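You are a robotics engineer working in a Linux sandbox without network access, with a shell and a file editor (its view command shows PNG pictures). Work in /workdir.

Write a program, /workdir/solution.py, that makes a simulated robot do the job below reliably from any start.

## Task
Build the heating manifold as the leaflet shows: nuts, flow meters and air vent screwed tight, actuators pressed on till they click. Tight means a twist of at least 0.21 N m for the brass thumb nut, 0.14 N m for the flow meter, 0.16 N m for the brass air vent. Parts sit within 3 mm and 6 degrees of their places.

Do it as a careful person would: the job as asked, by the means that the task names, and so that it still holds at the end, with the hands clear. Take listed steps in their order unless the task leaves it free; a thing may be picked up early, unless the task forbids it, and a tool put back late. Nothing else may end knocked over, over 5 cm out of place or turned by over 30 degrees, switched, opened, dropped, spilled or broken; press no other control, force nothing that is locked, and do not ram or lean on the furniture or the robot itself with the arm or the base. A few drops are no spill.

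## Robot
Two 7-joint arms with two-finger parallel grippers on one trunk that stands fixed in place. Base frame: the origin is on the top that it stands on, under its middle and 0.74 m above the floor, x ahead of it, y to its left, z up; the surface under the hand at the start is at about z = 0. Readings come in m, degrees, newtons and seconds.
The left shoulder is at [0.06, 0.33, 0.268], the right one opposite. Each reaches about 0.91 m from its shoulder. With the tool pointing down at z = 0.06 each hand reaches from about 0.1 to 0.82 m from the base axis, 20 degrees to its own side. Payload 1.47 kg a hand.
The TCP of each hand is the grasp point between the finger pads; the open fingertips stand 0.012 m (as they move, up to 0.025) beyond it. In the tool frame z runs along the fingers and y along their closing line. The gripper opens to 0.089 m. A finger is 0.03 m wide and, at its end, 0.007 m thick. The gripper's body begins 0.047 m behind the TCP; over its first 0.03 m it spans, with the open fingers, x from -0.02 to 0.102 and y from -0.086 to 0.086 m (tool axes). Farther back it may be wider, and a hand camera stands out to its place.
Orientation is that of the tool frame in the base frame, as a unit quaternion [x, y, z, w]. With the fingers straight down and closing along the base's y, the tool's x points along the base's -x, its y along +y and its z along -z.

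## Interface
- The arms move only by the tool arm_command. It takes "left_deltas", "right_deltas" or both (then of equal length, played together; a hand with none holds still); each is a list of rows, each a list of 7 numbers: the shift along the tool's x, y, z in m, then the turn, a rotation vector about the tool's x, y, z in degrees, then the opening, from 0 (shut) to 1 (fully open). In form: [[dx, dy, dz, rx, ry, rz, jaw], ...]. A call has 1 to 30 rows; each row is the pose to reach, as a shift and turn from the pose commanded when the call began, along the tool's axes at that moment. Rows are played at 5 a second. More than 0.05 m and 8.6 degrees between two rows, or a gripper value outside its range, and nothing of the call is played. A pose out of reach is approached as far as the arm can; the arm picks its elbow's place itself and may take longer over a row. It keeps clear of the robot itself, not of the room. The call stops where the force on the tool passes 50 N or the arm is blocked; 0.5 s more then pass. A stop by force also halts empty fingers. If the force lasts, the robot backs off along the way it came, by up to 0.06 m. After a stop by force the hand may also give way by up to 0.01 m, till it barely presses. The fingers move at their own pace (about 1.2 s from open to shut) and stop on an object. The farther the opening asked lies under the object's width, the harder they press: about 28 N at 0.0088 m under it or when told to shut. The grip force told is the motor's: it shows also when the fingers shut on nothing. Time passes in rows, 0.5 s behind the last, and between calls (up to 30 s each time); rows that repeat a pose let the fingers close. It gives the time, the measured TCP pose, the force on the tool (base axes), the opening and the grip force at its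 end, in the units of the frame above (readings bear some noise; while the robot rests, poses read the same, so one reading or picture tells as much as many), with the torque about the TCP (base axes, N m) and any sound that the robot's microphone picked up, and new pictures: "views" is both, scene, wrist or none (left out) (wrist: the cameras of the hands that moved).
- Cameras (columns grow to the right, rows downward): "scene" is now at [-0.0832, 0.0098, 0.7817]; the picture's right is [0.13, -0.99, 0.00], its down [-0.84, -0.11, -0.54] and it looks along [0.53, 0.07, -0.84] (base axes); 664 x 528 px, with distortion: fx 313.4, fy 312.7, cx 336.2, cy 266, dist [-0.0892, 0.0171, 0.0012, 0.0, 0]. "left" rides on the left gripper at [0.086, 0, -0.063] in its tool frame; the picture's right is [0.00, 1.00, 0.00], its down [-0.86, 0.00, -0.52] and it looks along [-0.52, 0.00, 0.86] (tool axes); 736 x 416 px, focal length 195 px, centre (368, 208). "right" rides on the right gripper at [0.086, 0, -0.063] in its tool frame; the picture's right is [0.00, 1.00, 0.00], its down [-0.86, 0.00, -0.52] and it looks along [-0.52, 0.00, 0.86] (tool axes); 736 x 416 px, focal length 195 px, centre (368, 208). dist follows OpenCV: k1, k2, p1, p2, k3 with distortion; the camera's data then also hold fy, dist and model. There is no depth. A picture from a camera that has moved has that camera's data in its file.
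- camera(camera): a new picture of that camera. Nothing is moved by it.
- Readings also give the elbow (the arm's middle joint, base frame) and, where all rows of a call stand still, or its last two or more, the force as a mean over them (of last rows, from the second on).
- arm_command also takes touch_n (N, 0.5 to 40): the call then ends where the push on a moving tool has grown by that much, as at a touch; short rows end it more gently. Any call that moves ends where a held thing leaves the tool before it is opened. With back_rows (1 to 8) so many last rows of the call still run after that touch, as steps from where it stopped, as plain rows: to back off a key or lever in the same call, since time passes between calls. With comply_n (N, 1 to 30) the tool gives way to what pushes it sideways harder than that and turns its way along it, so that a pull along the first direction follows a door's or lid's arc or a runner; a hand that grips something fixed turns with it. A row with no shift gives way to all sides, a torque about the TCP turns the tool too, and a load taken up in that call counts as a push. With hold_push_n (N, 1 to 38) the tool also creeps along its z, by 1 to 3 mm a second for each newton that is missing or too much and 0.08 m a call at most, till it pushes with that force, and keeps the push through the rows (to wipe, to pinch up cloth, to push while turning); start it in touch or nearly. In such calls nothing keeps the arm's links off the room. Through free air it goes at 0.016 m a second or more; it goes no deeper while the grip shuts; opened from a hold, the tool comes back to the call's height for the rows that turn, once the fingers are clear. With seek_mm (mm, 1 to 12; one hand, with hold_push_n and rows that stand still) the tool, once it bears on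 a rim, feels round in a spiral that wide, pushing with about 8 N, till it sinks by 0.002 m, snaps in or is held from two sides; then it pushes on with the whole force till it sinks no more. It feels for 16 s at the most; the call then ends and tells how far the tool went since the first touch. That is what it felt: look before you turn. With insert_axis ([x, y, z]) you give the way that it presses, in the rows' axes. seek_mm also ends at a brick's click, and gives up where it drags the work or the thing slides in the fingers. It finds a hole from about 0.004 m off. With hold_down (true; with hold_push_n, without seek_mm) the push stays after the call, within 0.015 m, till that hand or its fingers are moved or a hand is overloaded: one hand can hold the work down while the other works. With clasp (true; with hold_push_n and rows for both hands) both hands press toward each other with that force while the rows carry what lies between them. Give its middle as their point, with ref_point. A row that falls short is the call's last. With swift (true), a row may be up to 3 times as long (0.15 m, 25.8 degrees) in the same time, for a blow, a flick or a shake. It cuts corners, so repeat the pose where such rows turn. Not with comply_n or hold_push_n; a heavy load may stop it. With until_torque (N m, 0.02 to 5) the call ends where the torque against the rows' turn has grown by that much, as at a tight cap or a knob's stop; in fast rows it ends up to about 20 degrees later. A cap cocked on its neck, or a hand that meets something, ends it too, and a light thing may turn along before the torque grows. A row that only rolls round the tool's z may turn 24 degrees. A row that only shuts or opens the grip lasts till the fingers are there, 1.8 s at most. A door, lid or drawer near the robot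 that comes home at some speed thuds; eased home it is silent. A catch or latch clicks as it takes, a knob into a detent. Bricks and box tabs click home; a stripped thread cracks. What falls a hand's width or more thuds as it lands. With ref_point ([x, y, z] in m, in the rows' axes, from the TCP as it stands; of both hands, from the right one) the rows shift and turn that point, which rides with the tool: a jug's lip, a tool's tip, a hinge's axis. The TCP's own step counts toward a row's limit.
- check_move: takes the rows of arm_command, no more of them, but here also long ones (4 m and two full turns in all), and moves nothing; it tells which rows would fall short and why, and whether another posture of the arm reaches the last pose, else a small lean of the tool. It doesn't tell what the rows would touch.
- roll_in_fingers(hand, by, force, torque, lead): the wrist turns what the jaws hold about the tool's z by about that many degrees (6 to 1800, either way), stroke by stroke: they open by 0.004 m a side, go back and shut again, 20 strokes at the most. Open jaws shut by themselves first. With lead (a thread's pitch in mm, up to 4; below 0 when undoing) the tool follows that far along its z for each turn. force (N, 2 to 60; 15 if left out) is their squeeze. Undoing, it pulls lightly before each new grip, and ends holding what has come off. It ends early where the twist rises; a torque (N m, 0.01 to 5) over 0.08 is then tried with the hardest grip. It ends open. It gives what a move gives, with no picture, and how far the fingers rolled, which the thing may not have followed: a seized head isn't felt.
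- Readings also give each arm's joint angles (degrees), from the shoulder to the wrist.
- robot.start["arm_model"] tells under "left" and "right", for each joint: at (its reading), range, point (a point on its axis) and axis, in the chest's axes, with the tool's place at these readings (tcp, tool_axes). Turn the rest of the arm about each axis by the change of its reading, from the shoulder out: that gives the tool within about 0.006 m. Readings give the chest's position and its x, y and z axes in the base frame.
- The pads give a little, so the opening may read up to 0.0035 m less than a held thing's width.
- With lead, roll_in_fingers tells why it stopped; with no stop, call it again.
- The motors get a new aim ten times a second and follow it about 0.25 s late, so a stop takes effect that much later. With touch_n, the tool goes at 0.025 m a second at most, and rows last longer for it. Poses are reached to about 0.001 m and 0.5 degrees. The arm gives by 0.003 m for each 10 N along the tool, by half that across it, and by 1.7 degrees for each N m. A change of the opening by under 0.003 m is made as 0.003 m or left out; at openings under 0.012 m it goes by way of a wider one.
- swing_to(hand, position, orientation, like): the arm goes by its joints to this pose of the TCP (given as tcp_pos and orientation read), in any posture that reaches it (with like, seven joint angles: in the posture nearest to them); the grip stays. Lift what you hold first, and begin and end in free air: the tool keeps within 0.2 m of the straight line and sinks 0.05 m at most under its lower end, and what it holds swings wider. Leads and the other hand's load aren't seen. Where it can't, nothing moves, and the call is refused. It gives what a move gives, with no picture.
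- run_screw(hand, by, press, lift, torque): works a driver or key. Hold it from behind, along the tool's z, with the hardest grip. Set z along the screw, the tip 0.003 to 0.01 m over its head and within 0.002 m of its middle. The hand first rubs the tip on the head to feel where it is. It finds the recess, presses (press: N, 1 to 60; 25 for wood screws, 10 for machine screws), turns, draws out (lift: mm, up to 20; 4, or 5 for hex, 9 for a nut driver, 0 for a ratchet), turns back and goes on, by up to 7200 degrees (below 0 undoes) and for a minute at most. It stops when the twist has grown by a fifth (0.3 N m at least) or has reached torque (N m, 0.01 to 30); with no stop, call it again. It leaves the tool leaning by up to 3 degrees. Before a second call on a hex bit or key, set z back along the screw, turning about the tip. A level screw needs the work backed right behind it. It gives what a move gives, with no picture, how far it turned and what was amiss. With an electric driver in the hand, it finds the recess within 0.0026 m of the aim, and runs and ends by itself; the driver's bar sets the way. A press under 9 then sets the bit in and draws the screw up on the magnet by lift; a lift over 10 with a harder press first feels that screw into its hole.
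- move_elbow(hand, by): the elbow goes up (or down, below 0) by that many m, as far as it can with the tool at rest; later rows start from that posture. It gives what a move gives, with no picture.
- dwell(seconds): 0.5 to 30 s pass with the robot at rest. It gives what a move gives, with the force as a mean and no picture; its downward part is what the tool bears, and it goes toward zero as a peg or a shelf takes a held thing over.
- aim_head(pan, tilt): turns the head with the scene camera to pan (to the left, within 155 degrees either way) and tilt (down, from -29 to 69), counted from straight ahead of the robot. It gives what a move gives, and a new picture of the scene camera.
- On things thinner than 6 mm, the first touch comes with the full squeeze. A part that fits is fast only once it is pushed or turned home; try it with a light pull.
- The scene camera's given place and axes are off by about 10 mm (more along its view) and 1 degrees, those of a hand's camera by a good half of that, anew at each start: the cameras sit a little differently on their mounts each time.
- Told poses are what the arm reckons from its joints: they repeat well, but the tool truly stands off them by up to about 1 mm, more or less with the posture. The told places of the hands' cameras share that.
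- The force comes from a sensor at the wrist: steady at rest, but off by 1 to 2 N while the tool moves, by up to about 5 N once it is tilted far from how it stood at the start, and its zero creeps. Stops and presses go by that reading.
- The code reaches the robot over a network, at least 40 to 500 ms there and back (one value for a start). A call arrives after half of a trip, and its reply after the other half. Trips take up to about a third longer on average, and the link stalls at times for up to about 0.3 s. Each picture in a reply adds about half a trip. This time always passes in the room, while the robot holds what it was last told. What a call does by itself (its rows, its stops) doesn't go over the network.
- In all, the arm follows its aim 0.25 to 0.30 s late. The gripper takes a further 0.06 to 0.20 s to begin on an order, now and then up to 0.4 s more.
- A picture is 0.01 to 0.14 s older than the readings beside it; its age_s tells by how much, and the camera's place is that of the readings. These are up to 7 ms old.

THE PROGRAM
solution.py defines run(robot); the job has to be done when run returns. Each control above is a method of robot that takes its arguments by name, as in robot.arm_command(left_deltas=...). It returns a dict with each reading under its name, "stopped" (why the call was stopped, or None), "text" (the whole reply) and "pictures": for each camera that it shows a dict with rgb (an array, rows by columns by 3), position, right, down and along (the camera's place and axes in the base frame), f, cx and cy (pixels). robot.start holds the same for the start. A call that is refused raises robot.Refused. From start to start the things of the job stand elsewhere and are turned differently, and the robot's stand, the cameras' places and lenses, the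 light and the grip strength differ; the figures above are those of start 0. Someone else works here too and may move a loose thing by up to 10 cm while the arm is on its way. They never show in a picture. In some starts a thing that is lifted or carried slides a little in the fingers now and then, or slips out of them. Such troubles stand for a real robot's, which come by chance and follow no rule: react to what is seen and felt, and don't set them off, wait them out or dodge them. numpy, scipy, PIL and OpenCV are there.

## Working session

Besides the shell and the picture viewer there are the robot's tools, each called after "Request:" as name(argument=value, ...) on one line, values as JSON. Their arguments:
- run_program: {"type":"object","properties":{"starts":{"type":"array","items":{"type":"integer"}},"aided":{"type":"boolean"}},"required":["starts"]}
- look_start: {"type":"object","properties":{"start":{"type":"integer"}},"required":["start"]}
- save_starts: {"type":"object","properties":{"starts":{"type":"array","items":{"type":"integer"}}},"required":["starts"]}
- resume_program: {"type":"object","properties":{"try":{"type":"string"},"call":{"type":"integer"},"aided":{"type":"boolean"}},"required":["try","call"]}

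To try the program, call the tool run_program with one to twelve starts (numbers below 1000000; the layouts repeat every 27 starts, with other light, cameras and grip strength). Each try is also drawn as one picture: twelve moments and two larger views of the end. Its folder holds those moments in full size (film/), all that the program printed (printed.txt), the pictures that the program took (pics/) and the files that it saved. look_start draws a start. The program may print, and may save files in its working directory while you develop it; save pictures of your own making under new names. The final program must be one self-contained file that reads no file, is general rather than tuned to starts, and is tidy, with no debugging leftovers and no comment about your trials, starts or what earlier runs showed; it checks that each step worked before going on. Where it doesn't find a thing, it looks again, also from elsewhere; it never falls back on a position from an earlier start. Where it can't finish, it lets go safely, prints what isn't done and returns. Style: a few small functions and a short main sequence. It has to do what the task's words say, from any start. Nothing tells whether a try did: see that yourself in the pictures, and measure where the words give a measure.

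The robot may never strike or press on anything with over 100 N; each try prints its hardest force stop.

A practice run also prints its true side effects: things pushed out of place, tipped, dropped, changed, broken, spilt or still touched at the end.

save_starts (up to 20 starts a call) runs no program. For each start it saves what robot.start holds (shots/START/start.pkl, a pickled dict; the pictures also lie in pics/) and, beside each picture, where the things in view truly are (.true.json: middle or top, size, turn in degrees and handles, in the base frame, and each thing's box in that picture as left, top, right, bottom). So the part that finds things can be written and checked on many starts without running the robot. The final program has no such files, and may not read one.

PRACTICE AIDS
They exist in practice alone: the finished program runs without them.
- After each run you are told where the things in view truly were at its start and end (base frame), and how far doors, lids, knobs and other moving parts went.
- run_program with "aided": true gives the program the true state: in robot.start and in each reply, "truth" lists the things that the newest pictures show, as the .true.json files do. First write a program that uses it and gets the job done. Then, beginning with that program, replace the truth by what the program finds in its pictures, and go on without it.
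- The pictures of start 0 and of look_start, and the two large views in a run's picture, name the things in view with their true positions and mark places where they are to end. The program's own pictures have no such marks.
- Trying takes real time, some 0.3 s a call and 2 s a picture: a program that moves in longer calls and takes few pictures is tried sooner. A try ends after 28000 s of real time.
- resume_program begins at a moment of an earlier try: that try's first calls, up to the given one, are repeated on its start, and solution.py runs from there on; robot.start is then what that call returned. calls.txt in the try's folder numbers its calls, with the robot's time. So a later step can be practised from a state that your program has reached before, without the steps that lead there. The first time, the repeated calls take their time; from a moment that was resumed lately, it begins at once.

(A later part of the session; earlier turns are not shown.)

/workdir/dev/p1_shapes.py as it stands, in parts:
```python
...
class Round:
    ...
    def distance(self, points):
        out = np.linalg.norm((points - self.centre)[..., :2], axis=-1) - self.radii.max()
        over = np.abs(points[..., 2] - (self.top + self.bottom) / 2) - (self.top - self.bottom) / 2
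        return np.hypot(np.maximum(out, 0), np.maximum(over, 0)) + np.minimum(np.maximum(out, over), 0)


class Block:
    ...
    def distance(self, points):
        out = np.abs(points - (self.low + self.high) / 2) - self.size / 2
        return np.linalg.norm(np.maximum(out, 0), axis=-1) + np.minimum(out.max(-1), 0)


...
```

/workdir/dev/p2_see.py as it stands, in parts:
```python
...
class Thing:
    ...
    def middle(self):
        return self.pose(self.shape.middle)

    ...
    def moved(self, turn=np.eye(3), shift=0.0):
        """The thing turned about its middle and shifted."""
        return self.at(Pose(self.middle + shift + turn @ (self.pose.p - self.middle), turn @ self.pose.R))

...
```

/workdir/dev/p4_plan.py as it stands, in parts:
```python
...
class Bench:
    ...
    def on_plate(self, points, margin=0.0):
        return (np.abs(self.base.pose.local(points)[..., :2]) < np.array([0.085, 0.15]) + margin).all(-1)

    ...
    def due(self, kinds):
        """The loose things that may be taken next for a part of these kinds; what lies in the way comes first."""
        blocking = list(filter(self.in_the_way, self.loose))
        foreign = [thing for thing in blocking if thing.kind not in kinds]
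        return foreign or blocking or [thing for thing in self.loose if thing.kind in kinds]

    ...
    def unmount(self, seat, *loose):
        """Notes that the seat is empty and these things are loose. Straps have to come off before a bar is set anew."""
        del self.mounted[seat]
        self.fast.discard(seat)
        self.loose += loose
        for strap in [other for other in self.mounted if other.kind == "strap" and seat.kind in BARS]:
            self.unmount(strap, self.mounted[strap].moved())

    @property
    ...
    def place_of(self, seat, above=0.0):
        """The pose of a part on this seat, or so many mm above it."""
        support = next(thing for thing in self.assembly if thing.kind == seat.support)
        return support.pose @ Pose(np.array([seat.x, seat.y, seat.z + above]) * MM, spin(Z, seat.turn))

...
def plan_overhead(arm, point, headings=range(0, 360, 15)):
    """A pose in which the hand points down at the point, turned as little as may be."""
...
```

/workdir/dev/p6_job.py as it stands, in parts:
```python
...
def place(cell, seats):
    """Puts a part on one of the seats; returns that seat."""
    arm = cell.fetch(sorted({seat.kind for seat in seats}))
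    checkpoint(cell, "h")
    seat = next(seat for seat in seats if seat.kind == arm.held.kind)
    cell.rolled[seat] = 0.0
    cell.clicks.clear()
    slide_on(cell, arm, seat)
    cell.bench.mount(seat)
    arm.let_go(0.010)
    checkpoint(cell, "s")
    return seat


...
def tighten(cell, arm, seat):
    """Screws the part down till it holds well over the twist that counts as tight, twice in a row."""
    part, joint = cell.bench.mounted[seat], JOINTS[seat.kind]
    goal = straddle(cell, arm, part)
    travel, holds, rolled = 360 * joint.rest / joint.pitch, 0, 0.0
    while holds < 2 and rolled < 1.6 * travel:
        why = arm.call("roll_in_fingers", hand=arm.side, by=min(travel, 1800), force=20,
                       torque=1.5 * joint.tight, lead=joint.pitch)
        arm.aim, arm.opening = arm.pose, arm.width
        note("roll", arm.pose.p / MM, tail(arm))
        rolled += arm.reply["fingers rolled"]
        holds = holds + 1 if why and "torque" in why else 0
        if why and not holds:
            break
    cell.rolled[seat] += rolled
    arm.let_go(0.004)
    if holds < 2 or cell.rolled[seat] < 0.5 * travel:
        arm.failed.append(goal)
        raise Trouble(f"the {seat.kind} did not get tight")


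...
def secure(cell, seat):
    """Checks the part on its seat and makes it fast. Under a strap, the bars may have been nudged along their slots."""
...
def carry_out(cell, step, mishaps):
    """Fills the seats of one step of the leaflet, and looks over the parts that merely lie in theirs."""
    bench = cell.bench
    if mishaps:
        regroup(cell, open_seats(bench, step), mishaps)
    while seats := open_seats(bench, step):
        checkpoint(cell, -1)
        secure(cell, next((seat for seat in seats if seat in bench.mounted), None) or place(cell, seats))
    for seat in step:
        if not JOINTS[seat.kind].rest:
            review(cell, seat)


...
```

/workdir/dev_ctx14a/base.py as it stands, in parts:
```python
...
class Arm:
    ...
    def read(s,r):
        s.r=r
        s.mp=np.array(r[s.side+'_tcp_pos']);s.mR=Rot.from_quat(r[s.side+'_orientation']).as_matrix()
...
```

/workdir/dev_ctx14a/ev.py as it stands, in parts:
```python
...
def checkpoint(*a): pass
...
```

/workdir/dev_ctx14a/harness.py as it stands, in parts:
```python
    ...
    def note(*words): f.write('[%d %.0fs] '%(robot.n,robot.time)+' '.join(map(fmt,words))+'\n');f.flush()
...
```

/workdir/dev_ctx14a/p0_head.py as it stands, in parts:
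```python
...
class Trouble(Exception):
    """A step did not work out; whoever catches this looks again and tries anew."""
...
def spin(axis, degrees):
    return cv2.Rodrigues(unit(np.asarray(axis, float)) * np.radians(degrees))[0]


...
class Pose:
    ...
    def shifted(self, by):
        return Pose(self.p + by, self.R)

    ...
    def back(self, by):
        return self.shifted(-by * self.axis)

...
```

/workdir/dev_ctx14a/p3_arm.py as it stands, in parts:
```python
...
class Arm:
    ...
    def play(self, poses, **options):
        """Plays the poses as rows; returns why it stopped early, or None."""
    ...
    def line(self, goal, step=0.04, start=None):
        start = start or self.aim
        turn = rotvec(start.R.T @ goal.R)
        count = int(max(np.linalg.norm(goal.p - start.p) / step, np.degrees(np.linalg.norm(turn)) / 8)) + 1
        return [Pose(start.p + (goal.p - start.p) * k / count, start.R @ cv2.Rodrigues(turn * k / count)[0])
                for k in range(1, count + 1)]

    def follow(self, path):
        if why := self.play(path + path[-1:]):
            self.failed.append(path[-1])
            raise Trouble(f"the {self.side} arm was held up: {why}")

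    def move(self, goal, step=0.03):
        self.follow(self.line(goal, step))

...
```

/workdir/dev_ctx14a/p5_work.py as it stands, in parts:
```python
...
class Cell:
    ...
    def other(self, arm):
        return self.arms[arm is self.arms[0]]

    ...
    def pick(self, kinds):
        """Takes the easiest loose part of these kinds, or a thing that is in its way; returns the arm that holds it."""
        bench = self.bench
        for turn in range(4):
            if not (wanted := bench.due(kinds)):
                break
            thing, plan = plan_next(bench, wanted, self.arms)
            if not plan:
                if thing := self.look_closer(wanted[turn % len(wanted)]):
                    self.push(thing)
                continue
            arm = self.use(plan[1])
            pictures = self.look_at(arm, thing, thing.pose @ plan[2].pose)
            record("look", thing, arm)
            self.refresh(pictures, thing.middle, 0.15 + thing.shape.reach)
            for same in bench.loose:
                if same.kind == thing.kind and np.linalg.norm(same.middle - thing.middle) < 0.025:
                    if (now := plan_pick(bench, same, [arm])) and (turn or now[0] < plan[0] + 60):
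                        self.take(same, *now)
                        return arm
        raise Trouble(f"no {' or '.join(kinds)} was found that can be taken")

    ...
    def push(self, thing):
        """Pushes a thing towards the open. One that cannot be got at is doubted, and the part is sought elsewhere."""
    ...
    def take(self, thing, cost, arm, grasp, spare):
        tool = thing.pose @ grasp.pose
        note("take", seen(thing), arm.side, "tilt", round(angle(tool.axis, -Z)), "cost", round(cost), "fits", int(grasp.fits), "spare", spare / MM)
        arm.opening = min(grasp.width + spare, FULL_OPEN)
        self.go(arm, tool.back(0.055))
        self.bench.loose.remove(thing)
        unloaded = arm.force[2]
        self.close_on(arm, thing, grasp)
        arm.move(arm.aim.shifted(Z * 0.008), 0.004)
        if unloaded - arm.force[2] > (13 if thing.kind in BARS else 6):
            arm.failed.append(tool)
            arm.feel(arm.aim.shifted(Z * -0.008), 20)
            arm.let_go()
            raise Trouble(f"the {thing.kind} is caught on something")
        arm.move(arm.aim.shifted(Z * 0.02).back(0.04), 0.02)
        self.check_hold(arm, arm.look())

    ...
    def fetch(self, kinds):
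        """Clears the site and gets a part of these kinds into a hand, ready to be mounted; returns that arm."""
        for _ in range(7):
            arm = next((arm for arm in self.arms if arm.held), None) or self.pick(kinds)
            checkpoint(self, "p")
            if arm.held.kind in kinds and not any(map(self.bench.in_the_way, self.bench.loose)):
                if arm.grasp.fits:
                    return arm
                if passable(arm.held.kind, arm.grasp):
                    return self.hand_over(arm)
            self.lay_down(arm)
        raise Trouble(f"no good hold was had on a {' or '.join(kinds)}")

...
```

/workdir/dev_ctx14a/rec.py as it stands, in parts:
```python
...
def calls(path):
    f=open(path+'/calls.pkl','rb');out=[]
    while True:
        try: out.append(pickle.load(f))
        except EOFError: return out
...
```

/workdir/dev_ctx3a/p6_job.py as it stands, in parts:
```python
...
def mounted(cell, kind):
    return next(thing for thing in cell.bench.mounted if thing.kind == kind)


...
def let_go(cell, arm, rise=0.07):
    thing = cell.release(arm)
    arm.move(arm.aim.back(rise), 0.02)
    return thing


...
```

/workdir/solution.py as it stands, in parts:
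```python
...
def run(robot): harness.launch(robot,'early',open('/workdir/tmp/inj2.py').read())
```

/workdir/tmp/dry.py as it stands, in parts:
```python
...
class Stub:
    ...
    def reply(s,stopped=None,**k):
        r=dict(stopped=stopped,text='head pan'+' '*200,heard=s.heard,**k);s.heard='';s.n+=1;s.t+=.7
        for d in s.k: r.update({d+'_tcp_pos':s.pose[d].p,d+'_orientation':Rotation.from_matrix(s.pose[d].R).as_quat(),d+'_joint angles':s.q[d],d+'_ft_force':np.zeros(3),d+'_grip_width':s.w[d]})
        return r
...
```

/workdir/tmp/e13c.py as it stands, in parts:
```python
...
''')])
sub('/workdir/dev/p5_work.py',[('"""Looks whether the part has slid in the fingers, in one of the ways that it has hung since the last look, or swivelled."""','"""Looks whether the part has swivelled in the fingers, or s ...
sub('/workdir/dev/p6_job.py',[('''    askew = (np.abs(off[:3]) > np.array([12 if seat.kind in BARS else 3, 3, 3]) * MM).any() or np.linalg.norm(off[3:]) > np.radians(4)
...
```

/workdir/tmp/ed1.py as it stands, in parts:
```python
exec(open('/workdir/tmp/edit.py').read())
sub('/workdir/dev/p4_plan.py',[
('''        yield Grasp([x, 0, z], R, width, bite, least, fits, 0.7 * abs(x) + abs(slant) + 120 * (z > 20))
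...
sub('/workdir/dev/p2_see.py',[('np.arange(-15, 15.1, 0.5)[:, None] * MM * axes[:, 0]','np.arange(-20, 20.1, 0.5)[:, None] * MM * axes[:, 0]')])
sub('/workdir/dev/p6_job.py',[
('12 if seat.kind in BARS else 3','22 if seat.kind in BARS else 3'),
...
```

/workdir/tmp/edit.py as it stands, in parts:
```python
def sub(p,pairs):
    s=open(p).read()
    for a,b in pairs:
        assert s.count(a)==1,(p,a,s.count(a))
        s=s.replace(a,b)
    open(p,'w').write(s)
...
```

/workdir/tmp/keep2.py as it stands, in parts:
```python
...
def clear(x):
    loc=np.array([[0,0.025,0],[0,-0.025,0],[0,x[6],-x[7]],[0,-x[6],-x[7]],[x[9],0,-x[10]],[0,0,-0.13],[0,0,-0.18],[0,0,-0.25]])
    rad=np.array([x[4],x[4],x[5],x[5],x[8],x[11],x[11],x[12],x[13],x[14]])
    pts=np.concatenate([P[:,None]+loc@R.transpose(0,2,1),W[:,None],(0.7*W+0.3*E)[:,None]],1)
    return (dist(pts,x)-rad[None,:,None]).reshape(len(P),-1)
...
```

```bash
cd /workdir; grep -n "" runs/034_start506/notes.txt | sed -n '/slipped/,$p' | cut -c1-230 | head -40; echo; grep -n "" runs/034_start508/notes.txt | sed -n '/slipped/,$p' | cut -c1-230 | head -24; ls runs/034_start506 runs/034_start508 | grep state | tr '\n' ' '; cat tmp/cl.py; cat dev/rec.py
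```

```text
70:[244 518s] TROUBLE the nut slipped
71:[264 561s] track [-0.41,0.66] -0.127 base [358.6,99.9] [1.06,0.52] [1.21,0.47] [1.34,0.46]
72:[264 561s] around nut(228,-168,16|0){-0.1,-0.8,0.2|0} nut(432,266,14|0){-0.2,-0.8,1.8|180} {}
73:[264 561s] === step 4
74:[269 575s] take nut(431,264,13|11){0.7,1.1,2.8|169} left tilt 3 cost 104 fits 0 spare 16
75:[276 591s] hold nut(434,264,81|11){0.1,1.1,3.0|169} [1.42,0.15] 27.5
76:[280 604s] laid down nut(193,41,17|11)
77:[286 613s] take nut(194,42,16|0){-0.2,0.4,-0.0|180} left tilt 0 cost 1 fits 1 spare 16
78:[292 624s] hold nut(194,42,83|0){-0.1,-0.4,0.7|180} [0.9,0.17] 27.2 SLID [-0.0,0.0,4.0] 0 1
79:[295 628s] hold nut(360,189,127|0){-0.7,-1.0,4.4|179} [1.68,0.28] 27.2
80:[295 628s] track [-0.24,0.49] 0.0474 base [358.4,100.4] [0.87,0.59] [1.65,0.41] [1.26,0.35]
81:[297 632s] poke [0.0,0.0] 12.6 [-0.1,0.05] [-0.5,-0.2,-1.4]
82:[299 635s] poke [1.5,0.0] 13.8 [2.2,-0.4] [-0.6,0.0,-0.5]
83:[301 638s] poke [-1.5,0.0] 0.205 [-1.4,-0.55] [2.6,0.0,-0.4]
84:[307 644s] track [-0.05,-0.01] -0.0233 base [358.3,100.4] [0.88,0.56] [1.53,0.47] [1.32,0.43]
85:[307 644s] inspect nut(359,188,99|0){-1.2,-0.3,-4.8|180} [0.29,-0.14,-1.19] [0.0,0.0,0.0] [1.23,0.39]
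86:[310 714s] roll [358.2,188.3,122.3]  | fingers rolled: 1160.0 | strokes: 7
87:[311 784s] roll [357.4,188.3,122.3]  | fingers rolled: 1070.0 | strokes: 7
88:[312 843s] roll [357.8,187.9,122.5]  | fingers rolled: 900.0 | strokes: 6
89:[313 902s] roll [357.3,188.5,122.3]  | fingers rolled: 900.0 | strokes: 6
90:[315 905s] TROUBLE the nut did not get tight
91:[319 910s] === step 4
92:[324 922s] track [-0.51,0.02] 0.192 base [358.1,100.4] [1.11,0.5] [1.28,0.44] [1.15,0.39]
93:[324 922s] inspect nut(359,189,99|0){-0.5,-0.7,-4.9|180} [0.11,0.26,-1.1] [-0.0,0.0,0.0] [1.21,0.38]
94:[327 992s] roll [357.8,189.2,122.5]  | fingers rolled: 1210.0 | strokes: 7
95:[328 1062s] roll [357.9,189.0,122.4]  | fingers rolled: 1120.0 | strokes: 7
96:[329 1122s] roll [358.0,187.8,122.1]  | fingers rolled: 890.0 | strokes: 6
97:[331 1124s] TROUBLE the nut did not get tight
98:[335 1129s] === step 4
99:[340 1141s] track [0.23,0.3] 0.0285 base [358.4,100.7] [1.1,0.49] [1.39,0.43] [1.32,0.4]
100:[340 1141s] inspect nut(359,189,98|0){-0.6,-0.7,-4.5|180} [-0.09,-0.04,-1.54] [0.0,-0.0,0.0] [1.15,0.38]
101:[343 1213s] roll [357.7,187.7,122.3]  | fingers rolled: 1210.0 | strokes: 7
102:[344 1273s] roll [358.3,187.9,122.3]  | fingers rolled: 910.0 | strokes: 6
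103:[345 1343s] roll [358.0,187.5,122.2]  | fingers rolled: 1070.0 | strokes: 7
104:[347 1345s] TROUBLE the nut did not get tight
105:[384 1418s] found actuator(365,-213,29|90){-1.6,0.2,0.6|0} actuator(304,-95,29|90) actuator(190,-292,29|90) red thermometer(522,-259,24|0){-0.4,0.0,0.6|0} blue thermometer(275,-342,15|0){-0.5,-0.3,0.8|0} vent(429,-120,37|0){-0
106:[384 1418s] === step 4
107:[389 1444s] track [-0.41,-0.69] 0.305 base [358.4,100.0] [1.23,0.56] [1.61,0.49] [1.49,0.39]
108:[389 1444s] inspect nut(358,188,99|0){-0.5,0.0,-5.3|180} [0.24,-0.05,-0.71] [0.0,0.0,0.0] [1.07,0.37]
109:[392 1511s] roll [357.3,187.8,122.2]  | fingers rolled: 930.0 | strokes: 6

66:[239 519s] TROUBLE the nut slipped
67:[257 551s] track [0.21,0.46] 0.117 base [407.7,50.6] [0.71,0.56] [1.28,0.49] [1.46,0.48]
68:[257 551s] around nut(287,195,16|0){-0.1,0.3,0.1|0} nut(425,104,24|0){-0.1,0.3,0.1|0} {}
69:[257 551s] === step 4
70:[264 582s] TROUBLE the nut cannot be got at
71:[282 646s] track [0.06,-0.48] -0.0209 base [407.8,50.2] [0.79,0.6] [1.35,0.47] [1.45,0.44]
72:[282 646s] around nut(287,195,16|0){-0.1,0.3,0.1|0} {'nut': 1}
73:[314 720s] found actuator(533,-373,30|90) actuator(392,-326,30|90){1.0,0.9,0.4|0} actuator(214,-82,29|90) red thermometer(276,-359,24|0){0.6,0.0,0.6|0} blue thermometer(215,-224,24|0){0.0,-0.1,0.9|0} vent(536,-214,24|90){-0.7,0
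74:[314 720s] TROUBLE a part is lost
75:[333 782s] track [-0.16,0.32] 0.043 base [407.6,50.5] [0.71,0.59] [1.16,0.47] [1.44,0.45]
76:[333 782s] around nut(287,195,16|0){-0.1,0.1,0.1|0} nut(425,103,24|0){0.1,0.5,-0.2|0} {}
77:[333 782s] === step 4
78:[340 812s] TROUBLE the nut cannot be got at
79:[358 876s] track [0.12,0.02] -0.0333 base [407.8,50.5] [0.78,0.57] [1.27,0.49] [1.52,0.46]
80:[358 876s] around nut(287,195,16|0){-0.1,0.1,0.1|0} {'nut': 1}
81:[392 954s] found actuator(533,-373,29|90) actuator(392,-326,29|90){1.2,0.7,0.6|0} actuator(214,-82,29|90) red thermometer(276,-359,24|0){0.5,0.1,0.5|0} blue thermometer(215,-224,24|0){0.0,-0.1,0.7|0} vent(536,-214,24|90){-1.2,0
82:[392 954s] TROUBLE a part is lost
83:[411 1015s] track [0.01,0.06] 0.000596 base [407.8,50.6] [0.74,0.55] [1.38,0.47] [1.47,0.45]
84:[411 1015s] around nut(287,195,16|0){0.1,-0.1,0.1|0} nut(425,104,24|0){0.5,0.3,-0.2|0} {}
85:[411 1015s] === step 4
86:[418 1046s] TROUBLE the nut cannot be got at
87:[437 1111s] track [-0.03,-0.05] -0.00296 base [407.7,50.5] [0.89,0.61] [1.25,0.49] [1.56,0.44]
88:[437 1111s] around nut(287,195,16|0){0.1,-0.1,0.1|0} nut(470,-381,16|147) {}
89:[437 1111s] === step 4
state_111.pkl state_123.pkl state_130.pkl state_156.pkl state_166.pkl state_173.pkl state_183.pkl state_191.pkl state_234.pkl state_264.pkl state_276.pkl state_292.pkl state_303.pkl state_319.pkl state_335.pkl state_384.pkl state_401.pkl state_416.pkl state_433.pkl state_482.pkl state_498.pkl state_58.pkl state_68.pkl state_76.pkl state_80.pkl state_90.pkl state_98.pkl state_100.pkl state_114.pkl state_125.pkl state_133.pkl state_148.pkl state_169.pkl state_178.pkl state_227.pkl state_237.pkl state_257.pkl state_333.pkl state_411.pkl state_437.pkl state_448.pkl state_455.pkl state_467.pkl state_491.pkl state_565.pkl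 state_59.pkl state_641.pkl state_70.pkl state_78.pkl state_82.pkl state_92.pkl import sys;sys.path.insert(0,'/workdir/dev')
from rec import calls
import numpy as np
from scipy.spatial.transform import Rotation
run,a,b=sys.argv[1],int(sys.argv[2]),int(sys.argv[3])
cs=calls('/workdir/runs/'+run);off=int(sys.argv[4]) if len(sys.argv)>4 else 0;k=off-1
for n,kw,r in cs:
    k+='refused' not in r
    if not a<=k<=b or n in('dwell','start'): continue
    side='left' if ('left_deltas' in kw or kw.get('hand')=='left') else 'right'
    kk=' '.join('%s=%s'%(x[:7],len(v) if 'deltas' in x else np.round(v,2).tolist() if isinstance(v,list) else v) for x,v in kw.items())
    if 'text' in r and 'time' in r and n!='camera':
        R=Rotation.from_quat(r[side+'_orientation']).as_matrix()
        print(k,n[:4],kk,np.round(np.array(r[side+'_tcp_pos'])*1000,1).tolist(),'tilt%.0f'%np.degrees(np.arccos(min(1,-R[2,2]))),'F',r[side+'_ft_force'],'w%.1f'%(1000*r[side+'_grip_width']),'j',np.round(r[side+'_joint angles']).astype(int).tolist(),r['text'].split('head pan')[-1].split(']',1)[1].replace('\n',' ').replace('the force on the tool changed by as much as was asked; the commanded pose now lies on the row\'s line, as far along as the tool got','touch')[:260])
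    else: print(k,n[:4],kk,r.get('refused',''))
import pickle,time,os,numpy as np,cv2
LIMIT=7500
class Rec:
    """development proxy: logs every call; pictures go to files of their own"""
    def __init__(s,robot):
        s._r=robot;s.start=robot.start;s.Refused=robot.Refused;s.n=0;s.time=0;s.truth=[];s.index=-1;s.f=open('calls.pkl','wb');s._dump(('start',{},robot.start));s.t0=time.time()
    def _dump(s,x):
        s.index+=1;name,kw,r=x;pics={}
        for cam,p in (r.get('pictures') or {}).items():
            f='img_%04d_%s.png'%(s.index,cam);cv2.imwrite(f,p['rgb'][...,::-1]);pics[cam]=dict(p,rgb=f)
        pickle.dump((name,kw,dict(r,pictures=pics)),s.f);s.f.flush()
    def __getattr__(s,name):
        fn=getattr(s._r,name)
        def call(**kw):
            if time.time()-s.t0>LIMIT: raise RuntimeError('real time limit')
            try: r=fn(**kw)
            except s.Refused as e:
                s._dump((name,kw,{'refused':str(e)}));raise
            s.n+=1;s.last=r;s.truth=([t for t in r['truth']]+[t for t in s.truth if not any(u['name']==t['name'] and np.linalg.norm(np.subtract(u['centre'],t['centre']))<0.035 for u in r['truth'])])[:60] if name=='camera' and r.get('truth') else s.truth;s.time=r.get('time',s.time);s._dump((name,kw,r));return r
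        return call
def calls(path):
    f=open(path+'/calls.pkl','rb');out=[]
    while True:
        try: out.append(pickle.load(f))
        except EOFError: return out
def picture(path,reply):
    (cam,p),=reply['pictures'].items()
    return dict(p,side=cam,rgb=cv2.imread(path+'/'+p['rgb'])[...,::-1].copy() if isinstance(p['rgb'],str) else p['rgb'])
```

```bash
cd /workdir; python3 tmp/cl.py 034_start506 296 316 | cut -c1-330; grep -h "roll" runs/031_start33[6-9]/notes.txt | head -14 | cut -c1-200
```

```text
296 arm_ left_de=3 [358.9, 188.8, 140.9] tilt0 F [-0.1, -0.1, -1.4] w27.2 j [39, -21, -14, 152, -6, 48, 65] 
297 arm_ left_de=9 touch_n=8 [358.8, 188.4, 133.1] tilt0 F [-0.5, -0.2, -1.4] w27.2 j [39, -20, -14, 153, -6, 46, 65]  stopped in row 6 (left hand): touch
298 arm_ left_de=3 [360.9, 187.6, 138.0] tilt0 F [-0.1, -0.2, -1.2] w27.2 j [39, -20, -14, 152, -6, 47, 66] 
299 arm_ left_de=7 touch_n=8 [361.1, 188.0, 134.3] tilt0 F [-0.6, 0.0, -0.5] w27.2 j [39, -19, -14, 152, -6, 47, 65]  stopped in row 4 (left hand): touch
300 arm_ left_de=3 [357.6, 188.5, 138.6] tilt0 F [0.0, 0.0, -1.4] w27.2 j [38, -20, -13, 153, -6, 47, 66] 
301 arm_ left_de=8 touch_n=8 [357.5, 187.8, 120.7] tilt0 F [2.6, 0.0, -0.4] w27.2 j [38, -18, -13, 154, -6, 43, 66] 
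302 arm_ left_de=1 [356.8, 188.3, 120.2] tilt0 F [-0.3, -0.2, -0.7] w37.1 j [38, -18, -13, 154, -6, 43, 66] 
303 arm_ left_de=4 [356.6, 188.5, 180.0] tilt0 F [0.0, -0.1, -1.1] w37.1 j [38, -25, -11, 149, -6, 56, 66] 
304 arm_ left_de=4 [272.0, 138.4, 200.4] tilt0 F [0.1, -0.2, -1.0] w89.0 j [45, -36, -3, 153, -2, 63, 74] 
305 came camera=left 
306 arm_ left_de=4 [359.3, 189.0, 200.2] tilt0 F [0.1, -0.1, -0.9] w89.0 j [38, -26, -12, 146, -6, 60, 61] 
307 came camera=left 
308 arm_ left_de=3 [359.0, 188.3, 172.3] tilt0 F [-0.1, -0.2, -0.9] w39.7 j [38, -24, -12, 149, -6, 54, 60] 
309 arm_ left_de=14 touch_n=7 [358.8, 188.5, 122.2] tilt0 F [-0.1, -0.1, -0.7] w39.7 j [38, -18, -13, 154, -6, 44, 59] 
310 roll hand=left by=1800 force=20 torque=0.315 lead=1.0 [358.2, 188.3, 122.3] tilt0 F [0.0, -0.1, -0.5] w22.1 j [88, -36, -63, 151, -40, 55, -175]  fingers rolled: 1160.0 strokes: 7
311 roll hand=left by=1800 force=20 torque=0.315 lead=1.0 [357.4, 188.3, 122.3] tilt1 F [0.2, -0.1, -0.6] w23.0 j [74, -27, -49, 153, -28, 48, -175]  fingers rolled: 1070.0 strokes: 7
312 roll hand=left by=1800 force=20 torque=0.315 lead=1.0 [357.8, 187.9, 122.5] tilt1 F [0.1, -0.1, -1.0] w22.1 j [74, -28, -50, 154, -28, 47, -175]  fingers rolled: 900.0 strokes: 6
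313 roll hand=left by=1800 force=20 torque=0.315 lead=1.0 [357.3, 188.5, 122.3] tilt1 F [0.0, -0.3, -1.1] w22.1 j [76, -28, -52, 153, -29, 48, -175]  fingers rolled: 900.0 strokes: 6
314 arm_ left_de=1 [357.3, 188.5, 122.3] tilt1 F [-0.1, -0.2, -1.1] w25.9 j [76, -28, -52, 153, -29, 48, -175] 
315 arm_ left_de=4 [356.7, 188.5, 182.3] tilt1 F [0.0, -0.3, -1.2] w25.9 j [82, -41, -52, 147, -35, 65, -169] 
[242 670s] roll [408.3,87.9,120.0] fingers rolled: 1040.0 | strokes: 7
[243 733s] roll [408.6,87.6,118.8] fingers rolled: 900.0 | strokes: 6
[244 769s] roll [408.7,88.0,116.9] fingers rolled: 243.0 | strokes: 4 | stopped: the twist at the wrist rose to the torque asked for
[245 782s] roll [408.9,88.0,116.8] fingers rolled: 7.0 | strokes: 2 | stopped: the twist at the wrist rose to the torque asked for
[272 895s] roll [408.2,-87.5,119.2] fingers rolled: 1030.0 | strokes: 7
[273 957s] roll [408.1,-88.0,116.0] fingers rolled: 900.0 | strokes: 6
[274 993s] roll [408.2,-88.0,115.0] fingers rolled: 257.0 | strokes: 4 | stopped: the twist at the wrist rose to the torque asked for
[275 1028s] roll [408.3,-87.7,114.5] fingers rolled: 144.0 | strokes: 5 | stopped: the twist at the wrist rose to the torque asked for
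[321 1200s] roll [453.5,49.4,122.6] fingers rolled: 1049.0 | strokes: 8 | stopped: the twist at the wrist rose to the torque asked for
[322 1212s] roll [453.6,49.6,122.4] fingers rolled: 1.0 | strokes: 2 | stopped: the twist at the wrist rose to the torque asked for
[367 1373s] roll [453.7,-0.3,123.6] fingers rolled: 1010.0 | strokes: 7
[368 1396s] roll [453.7,-1.3,123.6] fingers rolled: 63.0 | strokes: 3 | stopped: the twist at the wrist rose to the torque asked for
[369 1408s] roll [453.7,-1.4,123.5] fingers rolled: 1.0 | strokes: 2 | stopped: the twist at the wrist rose to the torque asked for
[432 1629s] roll [453.7,-50.4,122.9] fingers rolled: 1054.0 | strokes: 8 | stopped: the twist at the wrist rose to the torque asked for
```

```bash
cd /workdir; cat tmp/dry.py; cat tmp/clean.py; cat tmp/edit.py
```

```text
"""kinematic dry run of the whole job: paths, reach and collisions"""
exec(open('/workdir/dev/ev.py').read())
import traceback,types
LOG=[];CELL=[None];VERB='-v' in sys.argv
def stack(): return [f.name for f in traceback.extract_stack() if f.filename=='<string>' and f.name not in('ask','call','play','follow','<lambda>','persist','run','fill','<module>','pmap','travel','go','move')]
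def log(*w):
    s=' '.join(map(str,w))
    if not LOG or LOG[-1][:40]!=s[:40]: LOG.append(s)
class Stub:
    class Refused(Exception): pass
    def __init__(s,start):
        s.start=start;s.t=0;s.k={d:Kinematics(start,d) for d in('left','right')};s.q={d:np.array(start[d+'_joint angles'],float) for d in s.k}
        s.pose={d:Pose(start[d+'_tcp_pos'],Rotation.from_quat(start[d+'_orientation']).as_matrix()) for d in s.k};s.w={d:FULL_OPEN for d in s.k};s.block={d:0 for d in s.k};s.heard='';s.n=0
    def reply(s,stopped=None,**k):
        r=dict(stopped=stopped,text='head pan'+' '*200,heard=s.heard,**k);s.heard='';s.n+=1;s.t+=.7
        for d in s.k: r.update({d+'_tcp_pos':s.pose[d].p,d+'_orientation':Rotation.from_matrix(s.pose[d].R).as_quat(),d+'_joint angles':s.q[d],d+'_ft_force':np.zeros(3),d+'_grip_width':s.w[d]})
        return r
    def dwell(s,seconds): s.t+=seconds;return s.reply()
    def roll_in_fingers(s,hand,by,**k): s.t+=by*.04;s.w[hand]=s.w[hand]+0;return s.reply('torque',**{'fingers rolled':by/2})
    def move_elbow(s,hand,by): log('ELBOW',hand,s.q[hand].round());s.q[hand]=min(s.k[hand].postures(s.pose[hand]) or [s.q[hand]],key=lambda q:abs(q[6]-s.q[hand][6])+abs(q[2]));return s.reply()
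    def swing_to(s,hand,position,orientation,like):
        log('SWING',hand,stack()[-2:],s.q[hand].round(),np.round(like));s.pose[hand]=Pose(position,Rotation.from_quat(orientation).as_matrix());s.q[hand]=np.array(like);return s.reply()
    def arm_command(s,left_deltas=None,right_deltas=None,**o):
        d='left' if left_deltas else 'right';p0=last=s.pose[d];names=stack()
        if 'hold_push_n' in o and 'seek_mm' not in o: s.heard='snap'
        for row in left_deltas or right_deltas:
            p=p0.nudged(np.r_[row[:3],np.radians(row[3:6])]);st=last.step_to(p);last=p;s.t+=.2
            if np.linalg.norm(st[:3])>.05 or np.degrees(np.linalg.norm(st[3:]))>8.6: log('ROW TOO LONG',names[-2:],st.round(3));raise s.Refused('long')
            global MARGINS,KEEP_OFF
            m,ko=MARGINS,KEEP_OFF;MARGINS=0*m+.5;KEEP_OFF=ko-np.array([0,0,0,1,1,1])*.012
            q=s.k[d].solve(p,s.q[d]);ok=clear_of_robot(p);MARGINS,KEEP_OFF=m,ko
            if q is None or not ok: log('SHORT','ik' if q is None else 'keepoff',d,names[-2:],(p.p*1000).round(),'tilt %.0f'%angle(p.axis,-Z),s.q[d].round());continue
            if np.abs(q-s.q[d]).max()>50: log('JUMP',d,names[-2:],s.q[d].round(),q.round())
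            s.q[d],s.pose[d]=q,p;want=row[6]*FULL_OPEN
            if want>s.block[d]: s.block[d]=0
            w=max(want,s.block[d]);s.w[d]=w if 'grip' in names else s.w[d]+np.clip(w-s.w[d],-.015,.015)
            if 'grip' not in names: s.collide(d,names)
        return s.reply()
    def collide(s,d,names):
        c=CELL[0]
        if not c or not c.bench: return
        arm=c.arms[d=='right'];o=c.other(arm);hand=hand_for(s.pose[d],round(s.w[d]/2,3)*2,0);movers=[hand]
        if arm.held and names[-1] not in('poke','feel','take','slide_on'): movers.append(arm.held.at(s.pose[d]@arm.held.pose))
        others=[t for t in c.bench.others() if t.kind!='robot' or True]+[hand_for(s.pose[o.side],round(s.w[o.side]/2,3)*2,0)]+([o.held.at(s.pose[o.side]@o.held.pose)] if o.held else [])
        for m in movers:
            if c.bench.headroom(m)<(0 if m is hand else -.003) and 'lay_down' not in names: log('GROUND',m.kind,names[-2:],round(c.bench.headroom(m)*1000,1))
            for t in others:
                if np.linalg.norm(t.middle-m.middle)<t.shape.reach+m.shape.reach and not('touch' in names and t.kind in('actuator','strap') or 'click_on' in names and t.kind=='actuator'):
                    g=gap_between(m,t.corners)
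                    if g<-.0015: log('HIT',m.kind,t.kind,names[-2:],d,round(g*1000,1),(s.pose[d].p*1000).round(),seen(t))
def note(*w):
    if w[0] in('TROUBLE','laid down','push','STUCK') or VERB and w[0] in('take',): log(*w,*([f.name for f in traceback.extract_tb(w[1].__traceback__)][2:] if w[0]=='TROUBLE' else []))
def restore(cell): CELL[0]=cell;return False
remaining=lambda s:s
Cell.check_hold=lambda *a:None
def tail(arm): return ''
Arm.look=lambda s:types.SimpleNamespace(tool=s.pose,told=Pose(),explain=lambda t:None)
likeness=lambda *a,**k:(np.ones(1),np.ones(1))
fit=settle=lambda t,*a,**k:t
Cell.refresh=Cell.track=lambda *a:None
_close,_feel=Cell.close_on,Arm.feel
def close_on(s,arm,thing,grasp):
    g=arm.grip
    def grip(o): arm.robot.block[arm.side]=grasp.width;g(o)
    arm.grip=grip
    try: _close(s,arm,thing,grasp)
    finally: del arm.grip
Cell.close_on=close_on
def feel(s,goal,force,step=.004):
    n=stack()[-1]
    if n=='push' and force==10:
        t=min(CELL[0].bench.loose,key=lambda t:np.linalg.norm(t.middle-s.pose.p));t.pose=t.pose.shifted((goal.p-s.pose.p)*.75);t.pose=at_rest(t,CELL[0].bench.ground).pose
    return _feel(s,goal.shifted(Z*{'poke':.006+.008*(force==3),'lay_down':.008,'touch':.008}.get(n,0)),force,step)
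Arm.feel=feel
_count=[0]
def sighted(part,*a):
    _count[0]+=part.kind in BARS
    return part.moved(shift=part.pose.R[:,0]*.003*(part.kind in BARS and _count[0] in(1,3)))
def one(k):
    _count[0]=0
    global rough_base,calibrate
    st,b=layout(k);LOG.clear();loose=b.loose;CELL[0]=None;t0=time.process_time()
    rough_base=lambda p:b.base;calibrate=lambda ps:(Pose(),b.origin,0.1)
    def search(s,*a): s.bench.loose=[t for t in loose]
    Cell.search=search
    r=Stub(st);import io
    with contextlib.redirect_stdout(io.StringIO()) as f:
        try: run(r)
        except Exception: log(traceback.format_exc()[-600:])
    return '\n  '.join(['L%d cpu %.0f sim %.0f calls %d %s'%(k,time.process_time()-t0,r.t,r.n,f.getvalue().strip()[:90])]+[l[:200] for l in LOG[:60 if VERB else 5]])
for r in pmap(one,[int(a) for a in sys.argv[1:] if a!='-v'] or range(27)): print(r,flush=True)
"""writes the self-contained solution.py: the built source without the development hooks"""
import sys,ast,re;sys.path.insert(0,'/workdir/dev')
import build
src=build.source();lines=src.split('\n');drop=set()
for node in ast.walk(ast.parse(src)):
    hook=isinstance(node,ast.Expr) and isinstance(node.value,ast.Call) and getattr(node.value.func,'id','') in('note','record','checkpoint')
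    if hook: drop|=set(range(node.lineno-1,node.end_lineno))
    if isinstance(node,ast.FunctionDef) and node.name in('note','tail'): drop|=set(range(node.lineno-1,node.end_lineno+2))
s='\n'.join(l for k,l in enumerate(lines) if k not in drop)
def sub(a,b):
    global s
    assert s.count(a)==1,(a,s.count(a));s=s.replace(a,b)
s=re.sub(r'( +)else:\n(?!\1 )','',s)
sub('        if not restore(cell):\n    ','')
sub('remaining(LEAFLET)','LEAFLET')
compile(s,'solution.py','exec')
for w in('note(','seen(','record(','checkpoint','restore','remaining','tail('): assert w not in s,w
open(sys.argv[1] if sys.argv[1:] else '/workdir/solution.py','w').write(s);print(len(s.split('\n')),'lines')
import builtins,symtable
g={};exec(compile(s,'s','exec'),g)
def walk(t):
    for x in t.get_symbols():
        if t.get_name()!='top' and x.is_global() and x.is_referenced() and x.get_name() not in g and not hasattr(builtins,x.get_name()): print('UNDEFINED',x.get_name(),t.get_name())
    for c in t.get_children(): walk(c)
walk(symtable.symtable(s,'s','exec'))
def sub(p,pairs):
    s=open(p).read()
    for a,b in pairs:
        assert s.count(a)==1,(p,a,s.count(a))
        s=s.replace(a,b)
    open(p,'w').write(s)
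def between(p,a,b,new):
    s=open(p).read();i=s.index(a);j=s.index(b,i) if b else len(s)
    open(p,'w').write(s[:i]+new+s[j:])
```

```bash
cd /workdir; cp -r dev dev_ctx15a; cat > tmp/e15a.py <<'EOF'
exec(open('/workdir/tmp/edit.py').read())
sub('/workdir/dev/p4_plan.py', [
('''        """The loose things that may be taken next for a part of these kinds; what lies in the way comes first."""
        blocking = list(filter(self.in_the_way, self.loose))
''','''        """The loose things that may be taken next for a part of these kinds; what is in the way comes first, top down."""
        blocking = list(filter(self.in_the_way, self.loose))
        blocking = [thing for thing in blocking if all(thing.middle[2] > other.middle[2] - 0.01 for other in blocking)]
'''),
('''        """Notes that the seat is empty and these things are loose. Straps have to come off before a bar is set anew."""
        del self.mounted[seat]
        self.fast.discard(seat)
        self.loose += loose
        for strap in [other for other in self.mounted if other.kind == "strap" and seat.kind in BARS]:
            self.unmount(strap, self.mounted[strap].moved())
''','''        """Notes that the seat is empty and these things are loose. What is stacked over it on the base has to come off too."""
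        stacked = [other for other in self.mounted if other.support == seat.support == "base" and other.z > seat.z]
        self.loose += [*loose, *(self.mounted.pop(other).moved() for other in stacked)]
        self.fast -= {seat, *stacked}
        del self.mounted[seat]

    def uncover(self, thing):
        """While no nut is tight, the bar next to a thing that has fallen on the plate can be taken off to get at it."""
        bars = [seat for seat in LEAFLET[0] if seat in self.mounted]
        if bars and self.on_plate(thing.middle) and not any(seat.kind == "nut" for seat in self.fast):
            seat = min(bars, key=lambda seat: self.mounted[seat].distance(thing.middle))
            self.unmount(seat, self.mounted[seat].moved())
            raise Trouble(f"the {seat.kind} has to come off to get at the {thing.kind}")
'''),
])
sub('/workdir/dev/p5_work.py', [
('''                    self.push(thing)
''','''                    bench.uncover(thing)
                    self.push(thing)
'''),
('''        arm.move(arm.aim.shifted(Z * 0.02).back(0.04), 0.02)
''','''        clear = arm.aim.shifted(Z * 0.02)
        arm.follow(arm.line(clear, 0.015) + arm.line(clear.back(0.04), 0.025, clear))
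'''),
('''        for _ in range(7):
            arm = next(''','''        for _ in range(9):
            arm = next('''),
])
sub('/workdir/dev/p6_job.py', [
('''    """Puts a part on one of the seats; returns that seat."""''','''    """Puts a part on one of the seats."""'''),
('''    checkpoint(cell, "s")
    return seat
''','''    checkpoint(cell, "s")
'''),
('''        rolled += arm.reply["fingers rolled"]
''','''        if seat.kind == "nut" and arm.width < 0.027:  # the fingers had hold of its narrow end
            arm.let_go(0.004)
            cell.bench.unmount(seat, part.at(cell.bench.place_of(seat, 14) @ Pose(R=spin(X, 180))))
            raise Trouble("the nut is upside down")
        rolled += arm.reply["fingers rolled"]
'''),
('''    """Fills the seats of one step of the leaflet, and looks over the parts that merely lie in theirs."""''',
'''    """Does one step of the leaflet, and looks over the parts that merely lie in their seats. Both nuts are put on first."""'''),
('''        secure(cell, next((seat for seat in seats if seat in bench.mounted), None) or place(cell, seats))
''','''        empty = [seat for seat in seats if seat not in bench.mounted]
        if empty == seats or empty and empty[0].kind == "nut":
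            place(cell, empty)
        else:
            secure(cell, next(seat for seat in seats if seat not in empty))
'''),
])
EOF
python3 tmp/e15a.py; python3 - <<'EOF'
import sys;sys.path.insert(0,'/workdir/dev')
from rec import calls
import glob,numpy as np
ws=[]
for d in sorted(glob.glob('/workdir/runs/03[14]_start*')+glob.glob('/workdir/runs/028_start*')):
    try: cs=calls(d)
    except Exception as e: print(d,e);continue
    for n,kw,r in cs:
        if n=='roll_in_fingers' and kw['lead']==1.0 and 'refused' not in r and '506' not in d: ws.append(r[kw['hand']+'_grip_width']*1000)
print(len(ws),np.percentile(ws,[0,1,5,50,95,100]).round(1))
EOF
```

```text
263 [40.8 41.  41.  41.4 42.3 42.6]
```

```bash
cd /workdir; sed -i 's/seat.kind == "nut" and arm.width < 0.027/seat.kind == "nut" and arm.width < 0.032/' dev/p6_job.py; export OMP_NUM_THREADS=1 OPENBLAS_NUM_THREADS=1; timeout 560 python3 tmp/dry.py 0 3 5 9 12 18 21 24 2>&1 | cut -c1-220; grep -n "^30[2-4]" runs/034_start506/calls.txt | cut -c1-150
```

```text
L0 cpu 42 sim 1921 calls 599 The manifold is built.
  HIT hand red bar ['slide_along', 'feel'] left -6.0 [453.  49.  76.] red bar(453,47,61|0)
  HIT hand blue bar ['slide_along', 'feel'] left -6.0 [363.  49.  76.] blue bar(363,48,61|0)
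  laid down nut(243,51,17|14)
  laid down collar(242,-69,19|14)
  laid down collar(242,-49,18|9)
L3 cpu 45 sim 2001 calls 629 The manifold is built.
  ELBOW right [ 105.  -44.  -85.  109.  -45.   80. -148.]
  SHORT ik right ['use', 'park'] [ 523. -354.  309.] tilt 15 [ 167. -115.   -4.  114. -141.  168. -140.]
  SHORT ik right ['use', 'park'] [ 514. -362.  311.] tilt 20 [ 167. -115.   -4.  114. -141.  168. -140.]
  SHORT ik right ['use', 'park'] [ 505. -369.  314.] tilt 24 [ 167. -115.   -4.  114. -141.  168. -140.]
  SHORT ik right ['use', 'park'] [ 496. -377.  315.] tilt 28 [ 167. -115.   -4.  114. -141.  168. -140.]
L5 cpu 65 sim 1918 calls 591 The manifold is built.
  HIT hand blue bar ['slide_along', 'feel'] left -6.0 [363.  48.  76.] blue bar(363,47,60|0)
  HIT hand red bar ['slide_along', 'feel'] right -6.0 [453.  48.  76.] red bar(453,46,60|0)
  laid down nut(243,50,17|12)
  laid down collar(243,-50,19|15)
L9 cpu 67 sim 1911 calls 605 The manifold is built.
  ELBOW right [  81.  -30.  -51.  129.  -24.   72. -139.]
  HIT hand red bar ['slide_along', 'feel'] left -6.0 [452.  99.  76.] red bar(452,97,60|0)
  HIT hand blue bar ['slide_along', 'feel'] left -6.0 [362.  99.  76.] blue bar(362,97,60|0)
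  laid down nut(242,40,16|0)
  laid down meter(242,-20,20|97)
L12 cpu 59 sim 1999 calls 637 The manifold is built.
  laid down actuator(362,-240,30|90)
  HIT hand blue bar ['slide_along', 'feel'] left -6.0 [363.  -1.  76.] blue bar(363,-3,61|0)
  HIT hand red bar ['slide_along', 'feel'] left -6.0 [453.  -1.  76.] red bar(453,-3,61|0)
  laid down nut(243,-59,17|10)
  laid down meter(243,-59,20|97)
L18 cpu 45 sim 1940 calls 612 The manifold is built.
  HIT hand red bar ['slide_along', 'feel'] left -6.0 [403.  98.  76.] red bar(403,97,60|0)
  HIT hand blue bar ['slide_along', 'feel'] left -6.0 [313.  98.  76.] blue bar(313,97,60|0)
  laid down strap(353,380,17|0)
  laid down nut(193,40,18|16)
  laid down meter(193,-60,20|97)
L21 cpu 64 sim 1940 calls 609 The manifold is built.
  laid down meter(362,-219,20|97)
  HIT hand red bar ['slide_along', 'feel'] left -6.0 [452.  -1.  76.] red bar(452,-3,60|0)
  HIT hand blue bar ['slide_along', 'feel'] left -6.0 [362.  -1.  76.] blue bar(362,-2,60|0)
  laid down nut(243,61,17|8)
  laid down nut(242,-99,18|15)
L24 cpu 38 sim 1907 calls 593 The manifold is built.
  ELBOW right [  75.  -31.  -65.  120.  -29.   75. -159.]
  JUMP right ['use', 'park'] [  75.  -31.  -65.  120.  -29.   75. -159.] [  17.  -12.  -18.  117.   -3.   74. -173.]
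  HIT hand red bar ['slide_along', 'feel'] left -6.0 [403.  -2.  76.] red bar(403,-3,61|0)
  HIT hand blue bar ['slide_along', 'feel'] left -6.0 [313.  -2.  76.] blue bar(313,-3,61|0)
  laid down nut(193,80,18|16)
302:302 639.6 s arm_command
303:303 641.1 s arm_command
304:304 642.6 s arm_command
```

```bash
cd /workdir; cat > tmp/inj3.py <<'EOF'

# practice only: lets a nut fall over the bars to exercise the recovery
import os, zlib
DICE = np.random.default_rng(zlib.crc32(os.getcwd().encode()))
PLAN, _slide = [], slide_on
def slide_on(cell, arm, seat):
    if seat.kind == "nut" and PLAN and PLAN.pop():
        wide = DICE.random() < 0.3
        spot = cell.bench.base.pose([DICE.uniform(-1, 1) * (0.07 if wide else 0.018), DICE.uniform(-0.06, 0.06), 0.17])
        cell.go(arm, plan_overhead(arm, spot))
        held, opening = arm.held, arm.opening
        note("INJECT", arm.pose.p / MM)
        arm.held, arm.opening = None, arm.width + 0.02
        arm.play([arm.aim])
        arm.held, arm.opening = held, opening
        arm.play([arm.aim])
        note("INJECT FAILED")
    return _slide(cell, arm, seat)
def nuts(robot):
    PLAN.extend([True] + [False] * int(DICE.integers(2)))
    del LEAFLET[3:]
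    run(robot)
def short(robot):
    del LEAFLET[3:]
    run(robot)
EOF
sed -i 's/^LIMIT=.*/LIMIT=2400/' dev/rec.py; python3 tmp/mk.py 034_start506 303 short tmp/inj3.py; cat solution.py
```

```text
import sys;sys.path.insert(0,'/workdir/dev')
import harness
def run(robot): harness.launch(robot,'short',open('/workdir/tmp/inj3.py').read(),resume=('034_start506','303'))
```

Request:
resume_program(try="034_start506", call=303, aided=true)

```text
start 506: the program ran to its end; ended at 1661 s after 277 calls; force stops 0; side effects: none; picture: runs/035_start506/film.png
truly, at the start (base frame, m): red flow bar middle [0.39, 0.506, 0.048], turned 21.0 degrees; blue return bar middle [0.364, 0.381, 0.051], turned 172.0 degrees; clamp strap middle [0.153, 0.193, 0.013], turned -166.0 degrees; clamp strap middle [0.193, 0.022, 0.014], turned -62.0 degrees; red lock collar middle [0.45, -0.307, 0.016], turned -53.0 degrees; red lock collar middle [0.291, -0.243, 0.016], turned -99.0 degrees; red lock collar middle [0.383, -0.335, 0.013], turned -110.0 degrees; red thermometer middle [0.522, -0.259, 0.025], turned -39.0 degrees; blue thermometer middle [0.274, -0.342, 0.016], turned -60.0 degrees; brass thumb nut middle [0.4, 0.29, 0.016], turned -2.0 degrees; brass thumb nut middle [0.228, -0.169, 0.016], turned 57.0 degrees; flow meter middle [0.178, -0.218, 0.02], turned -64.0 degrees; flow meter middle [0.5, -0.155, 0.02], turned 171.0 degrees; flow meter middle [0.147, -0.164, 0.016], turned -158.0 degrees; brass air vent middle [0.428, -0.12, 0.037], turned -90.0 degrees; white actuator middle [0.363, -0.213, 0.03], turned -102.0 degrees
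truly, at the end (base frame, m): red flow bar middle [0.403, 0.099, 0.06], turned -90.0 degrees; blue return bar middle [0.313, 0.099, 0.06], turned -90.0 degrees; clamp strap middle [0.358, 0.013, 0.079], turned 88.0 degrees; clamp strap middle [0.358, 0.189, 0.079], turned -99.0 degrees; red lock collar middle [0.45, -0.307, 0.016], turned -53.0 degrees; red lock collar middle [0.291, -0.243, 0.016], turned -99.0 degrees; red lock collar middle [0.383, -0.336, 0.013], turned -107.0 degrees; red thermometer middle [0.522, -0.259, 0.025], turned -39.0 degrees; blue thermometer middle [0.274, -0.342, 0.016], turned -60.0 degrees; brass thumb nut middle [0.358, 0.188, 0.094], turned -13.0 degrees; brass thumb nut middle [0.358, 0.012, 0.094], turned 13.0 degrees; flow meter middle [0.178, -0.218, 0.02], turned -64.0 degrees; flow meter middle [0.5, -0.155, 0.02], turned 171.0 degrees; flow meter middle [0.147, -0.162, 0.016], turned 172.0 degrees; brass air vent middle [0.428, -0.12, 0.037], turned -90.0 degrees; white actuator middle [0.363, -0.213, 0.03], turned -102.0 degrees
Trying again, as the nut slipped.
Trying again, as the nut is upside down.
Trying again, as the fingers did not close on the nut.
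Trying again, as the nut is upside down.
The manifold is built.
```

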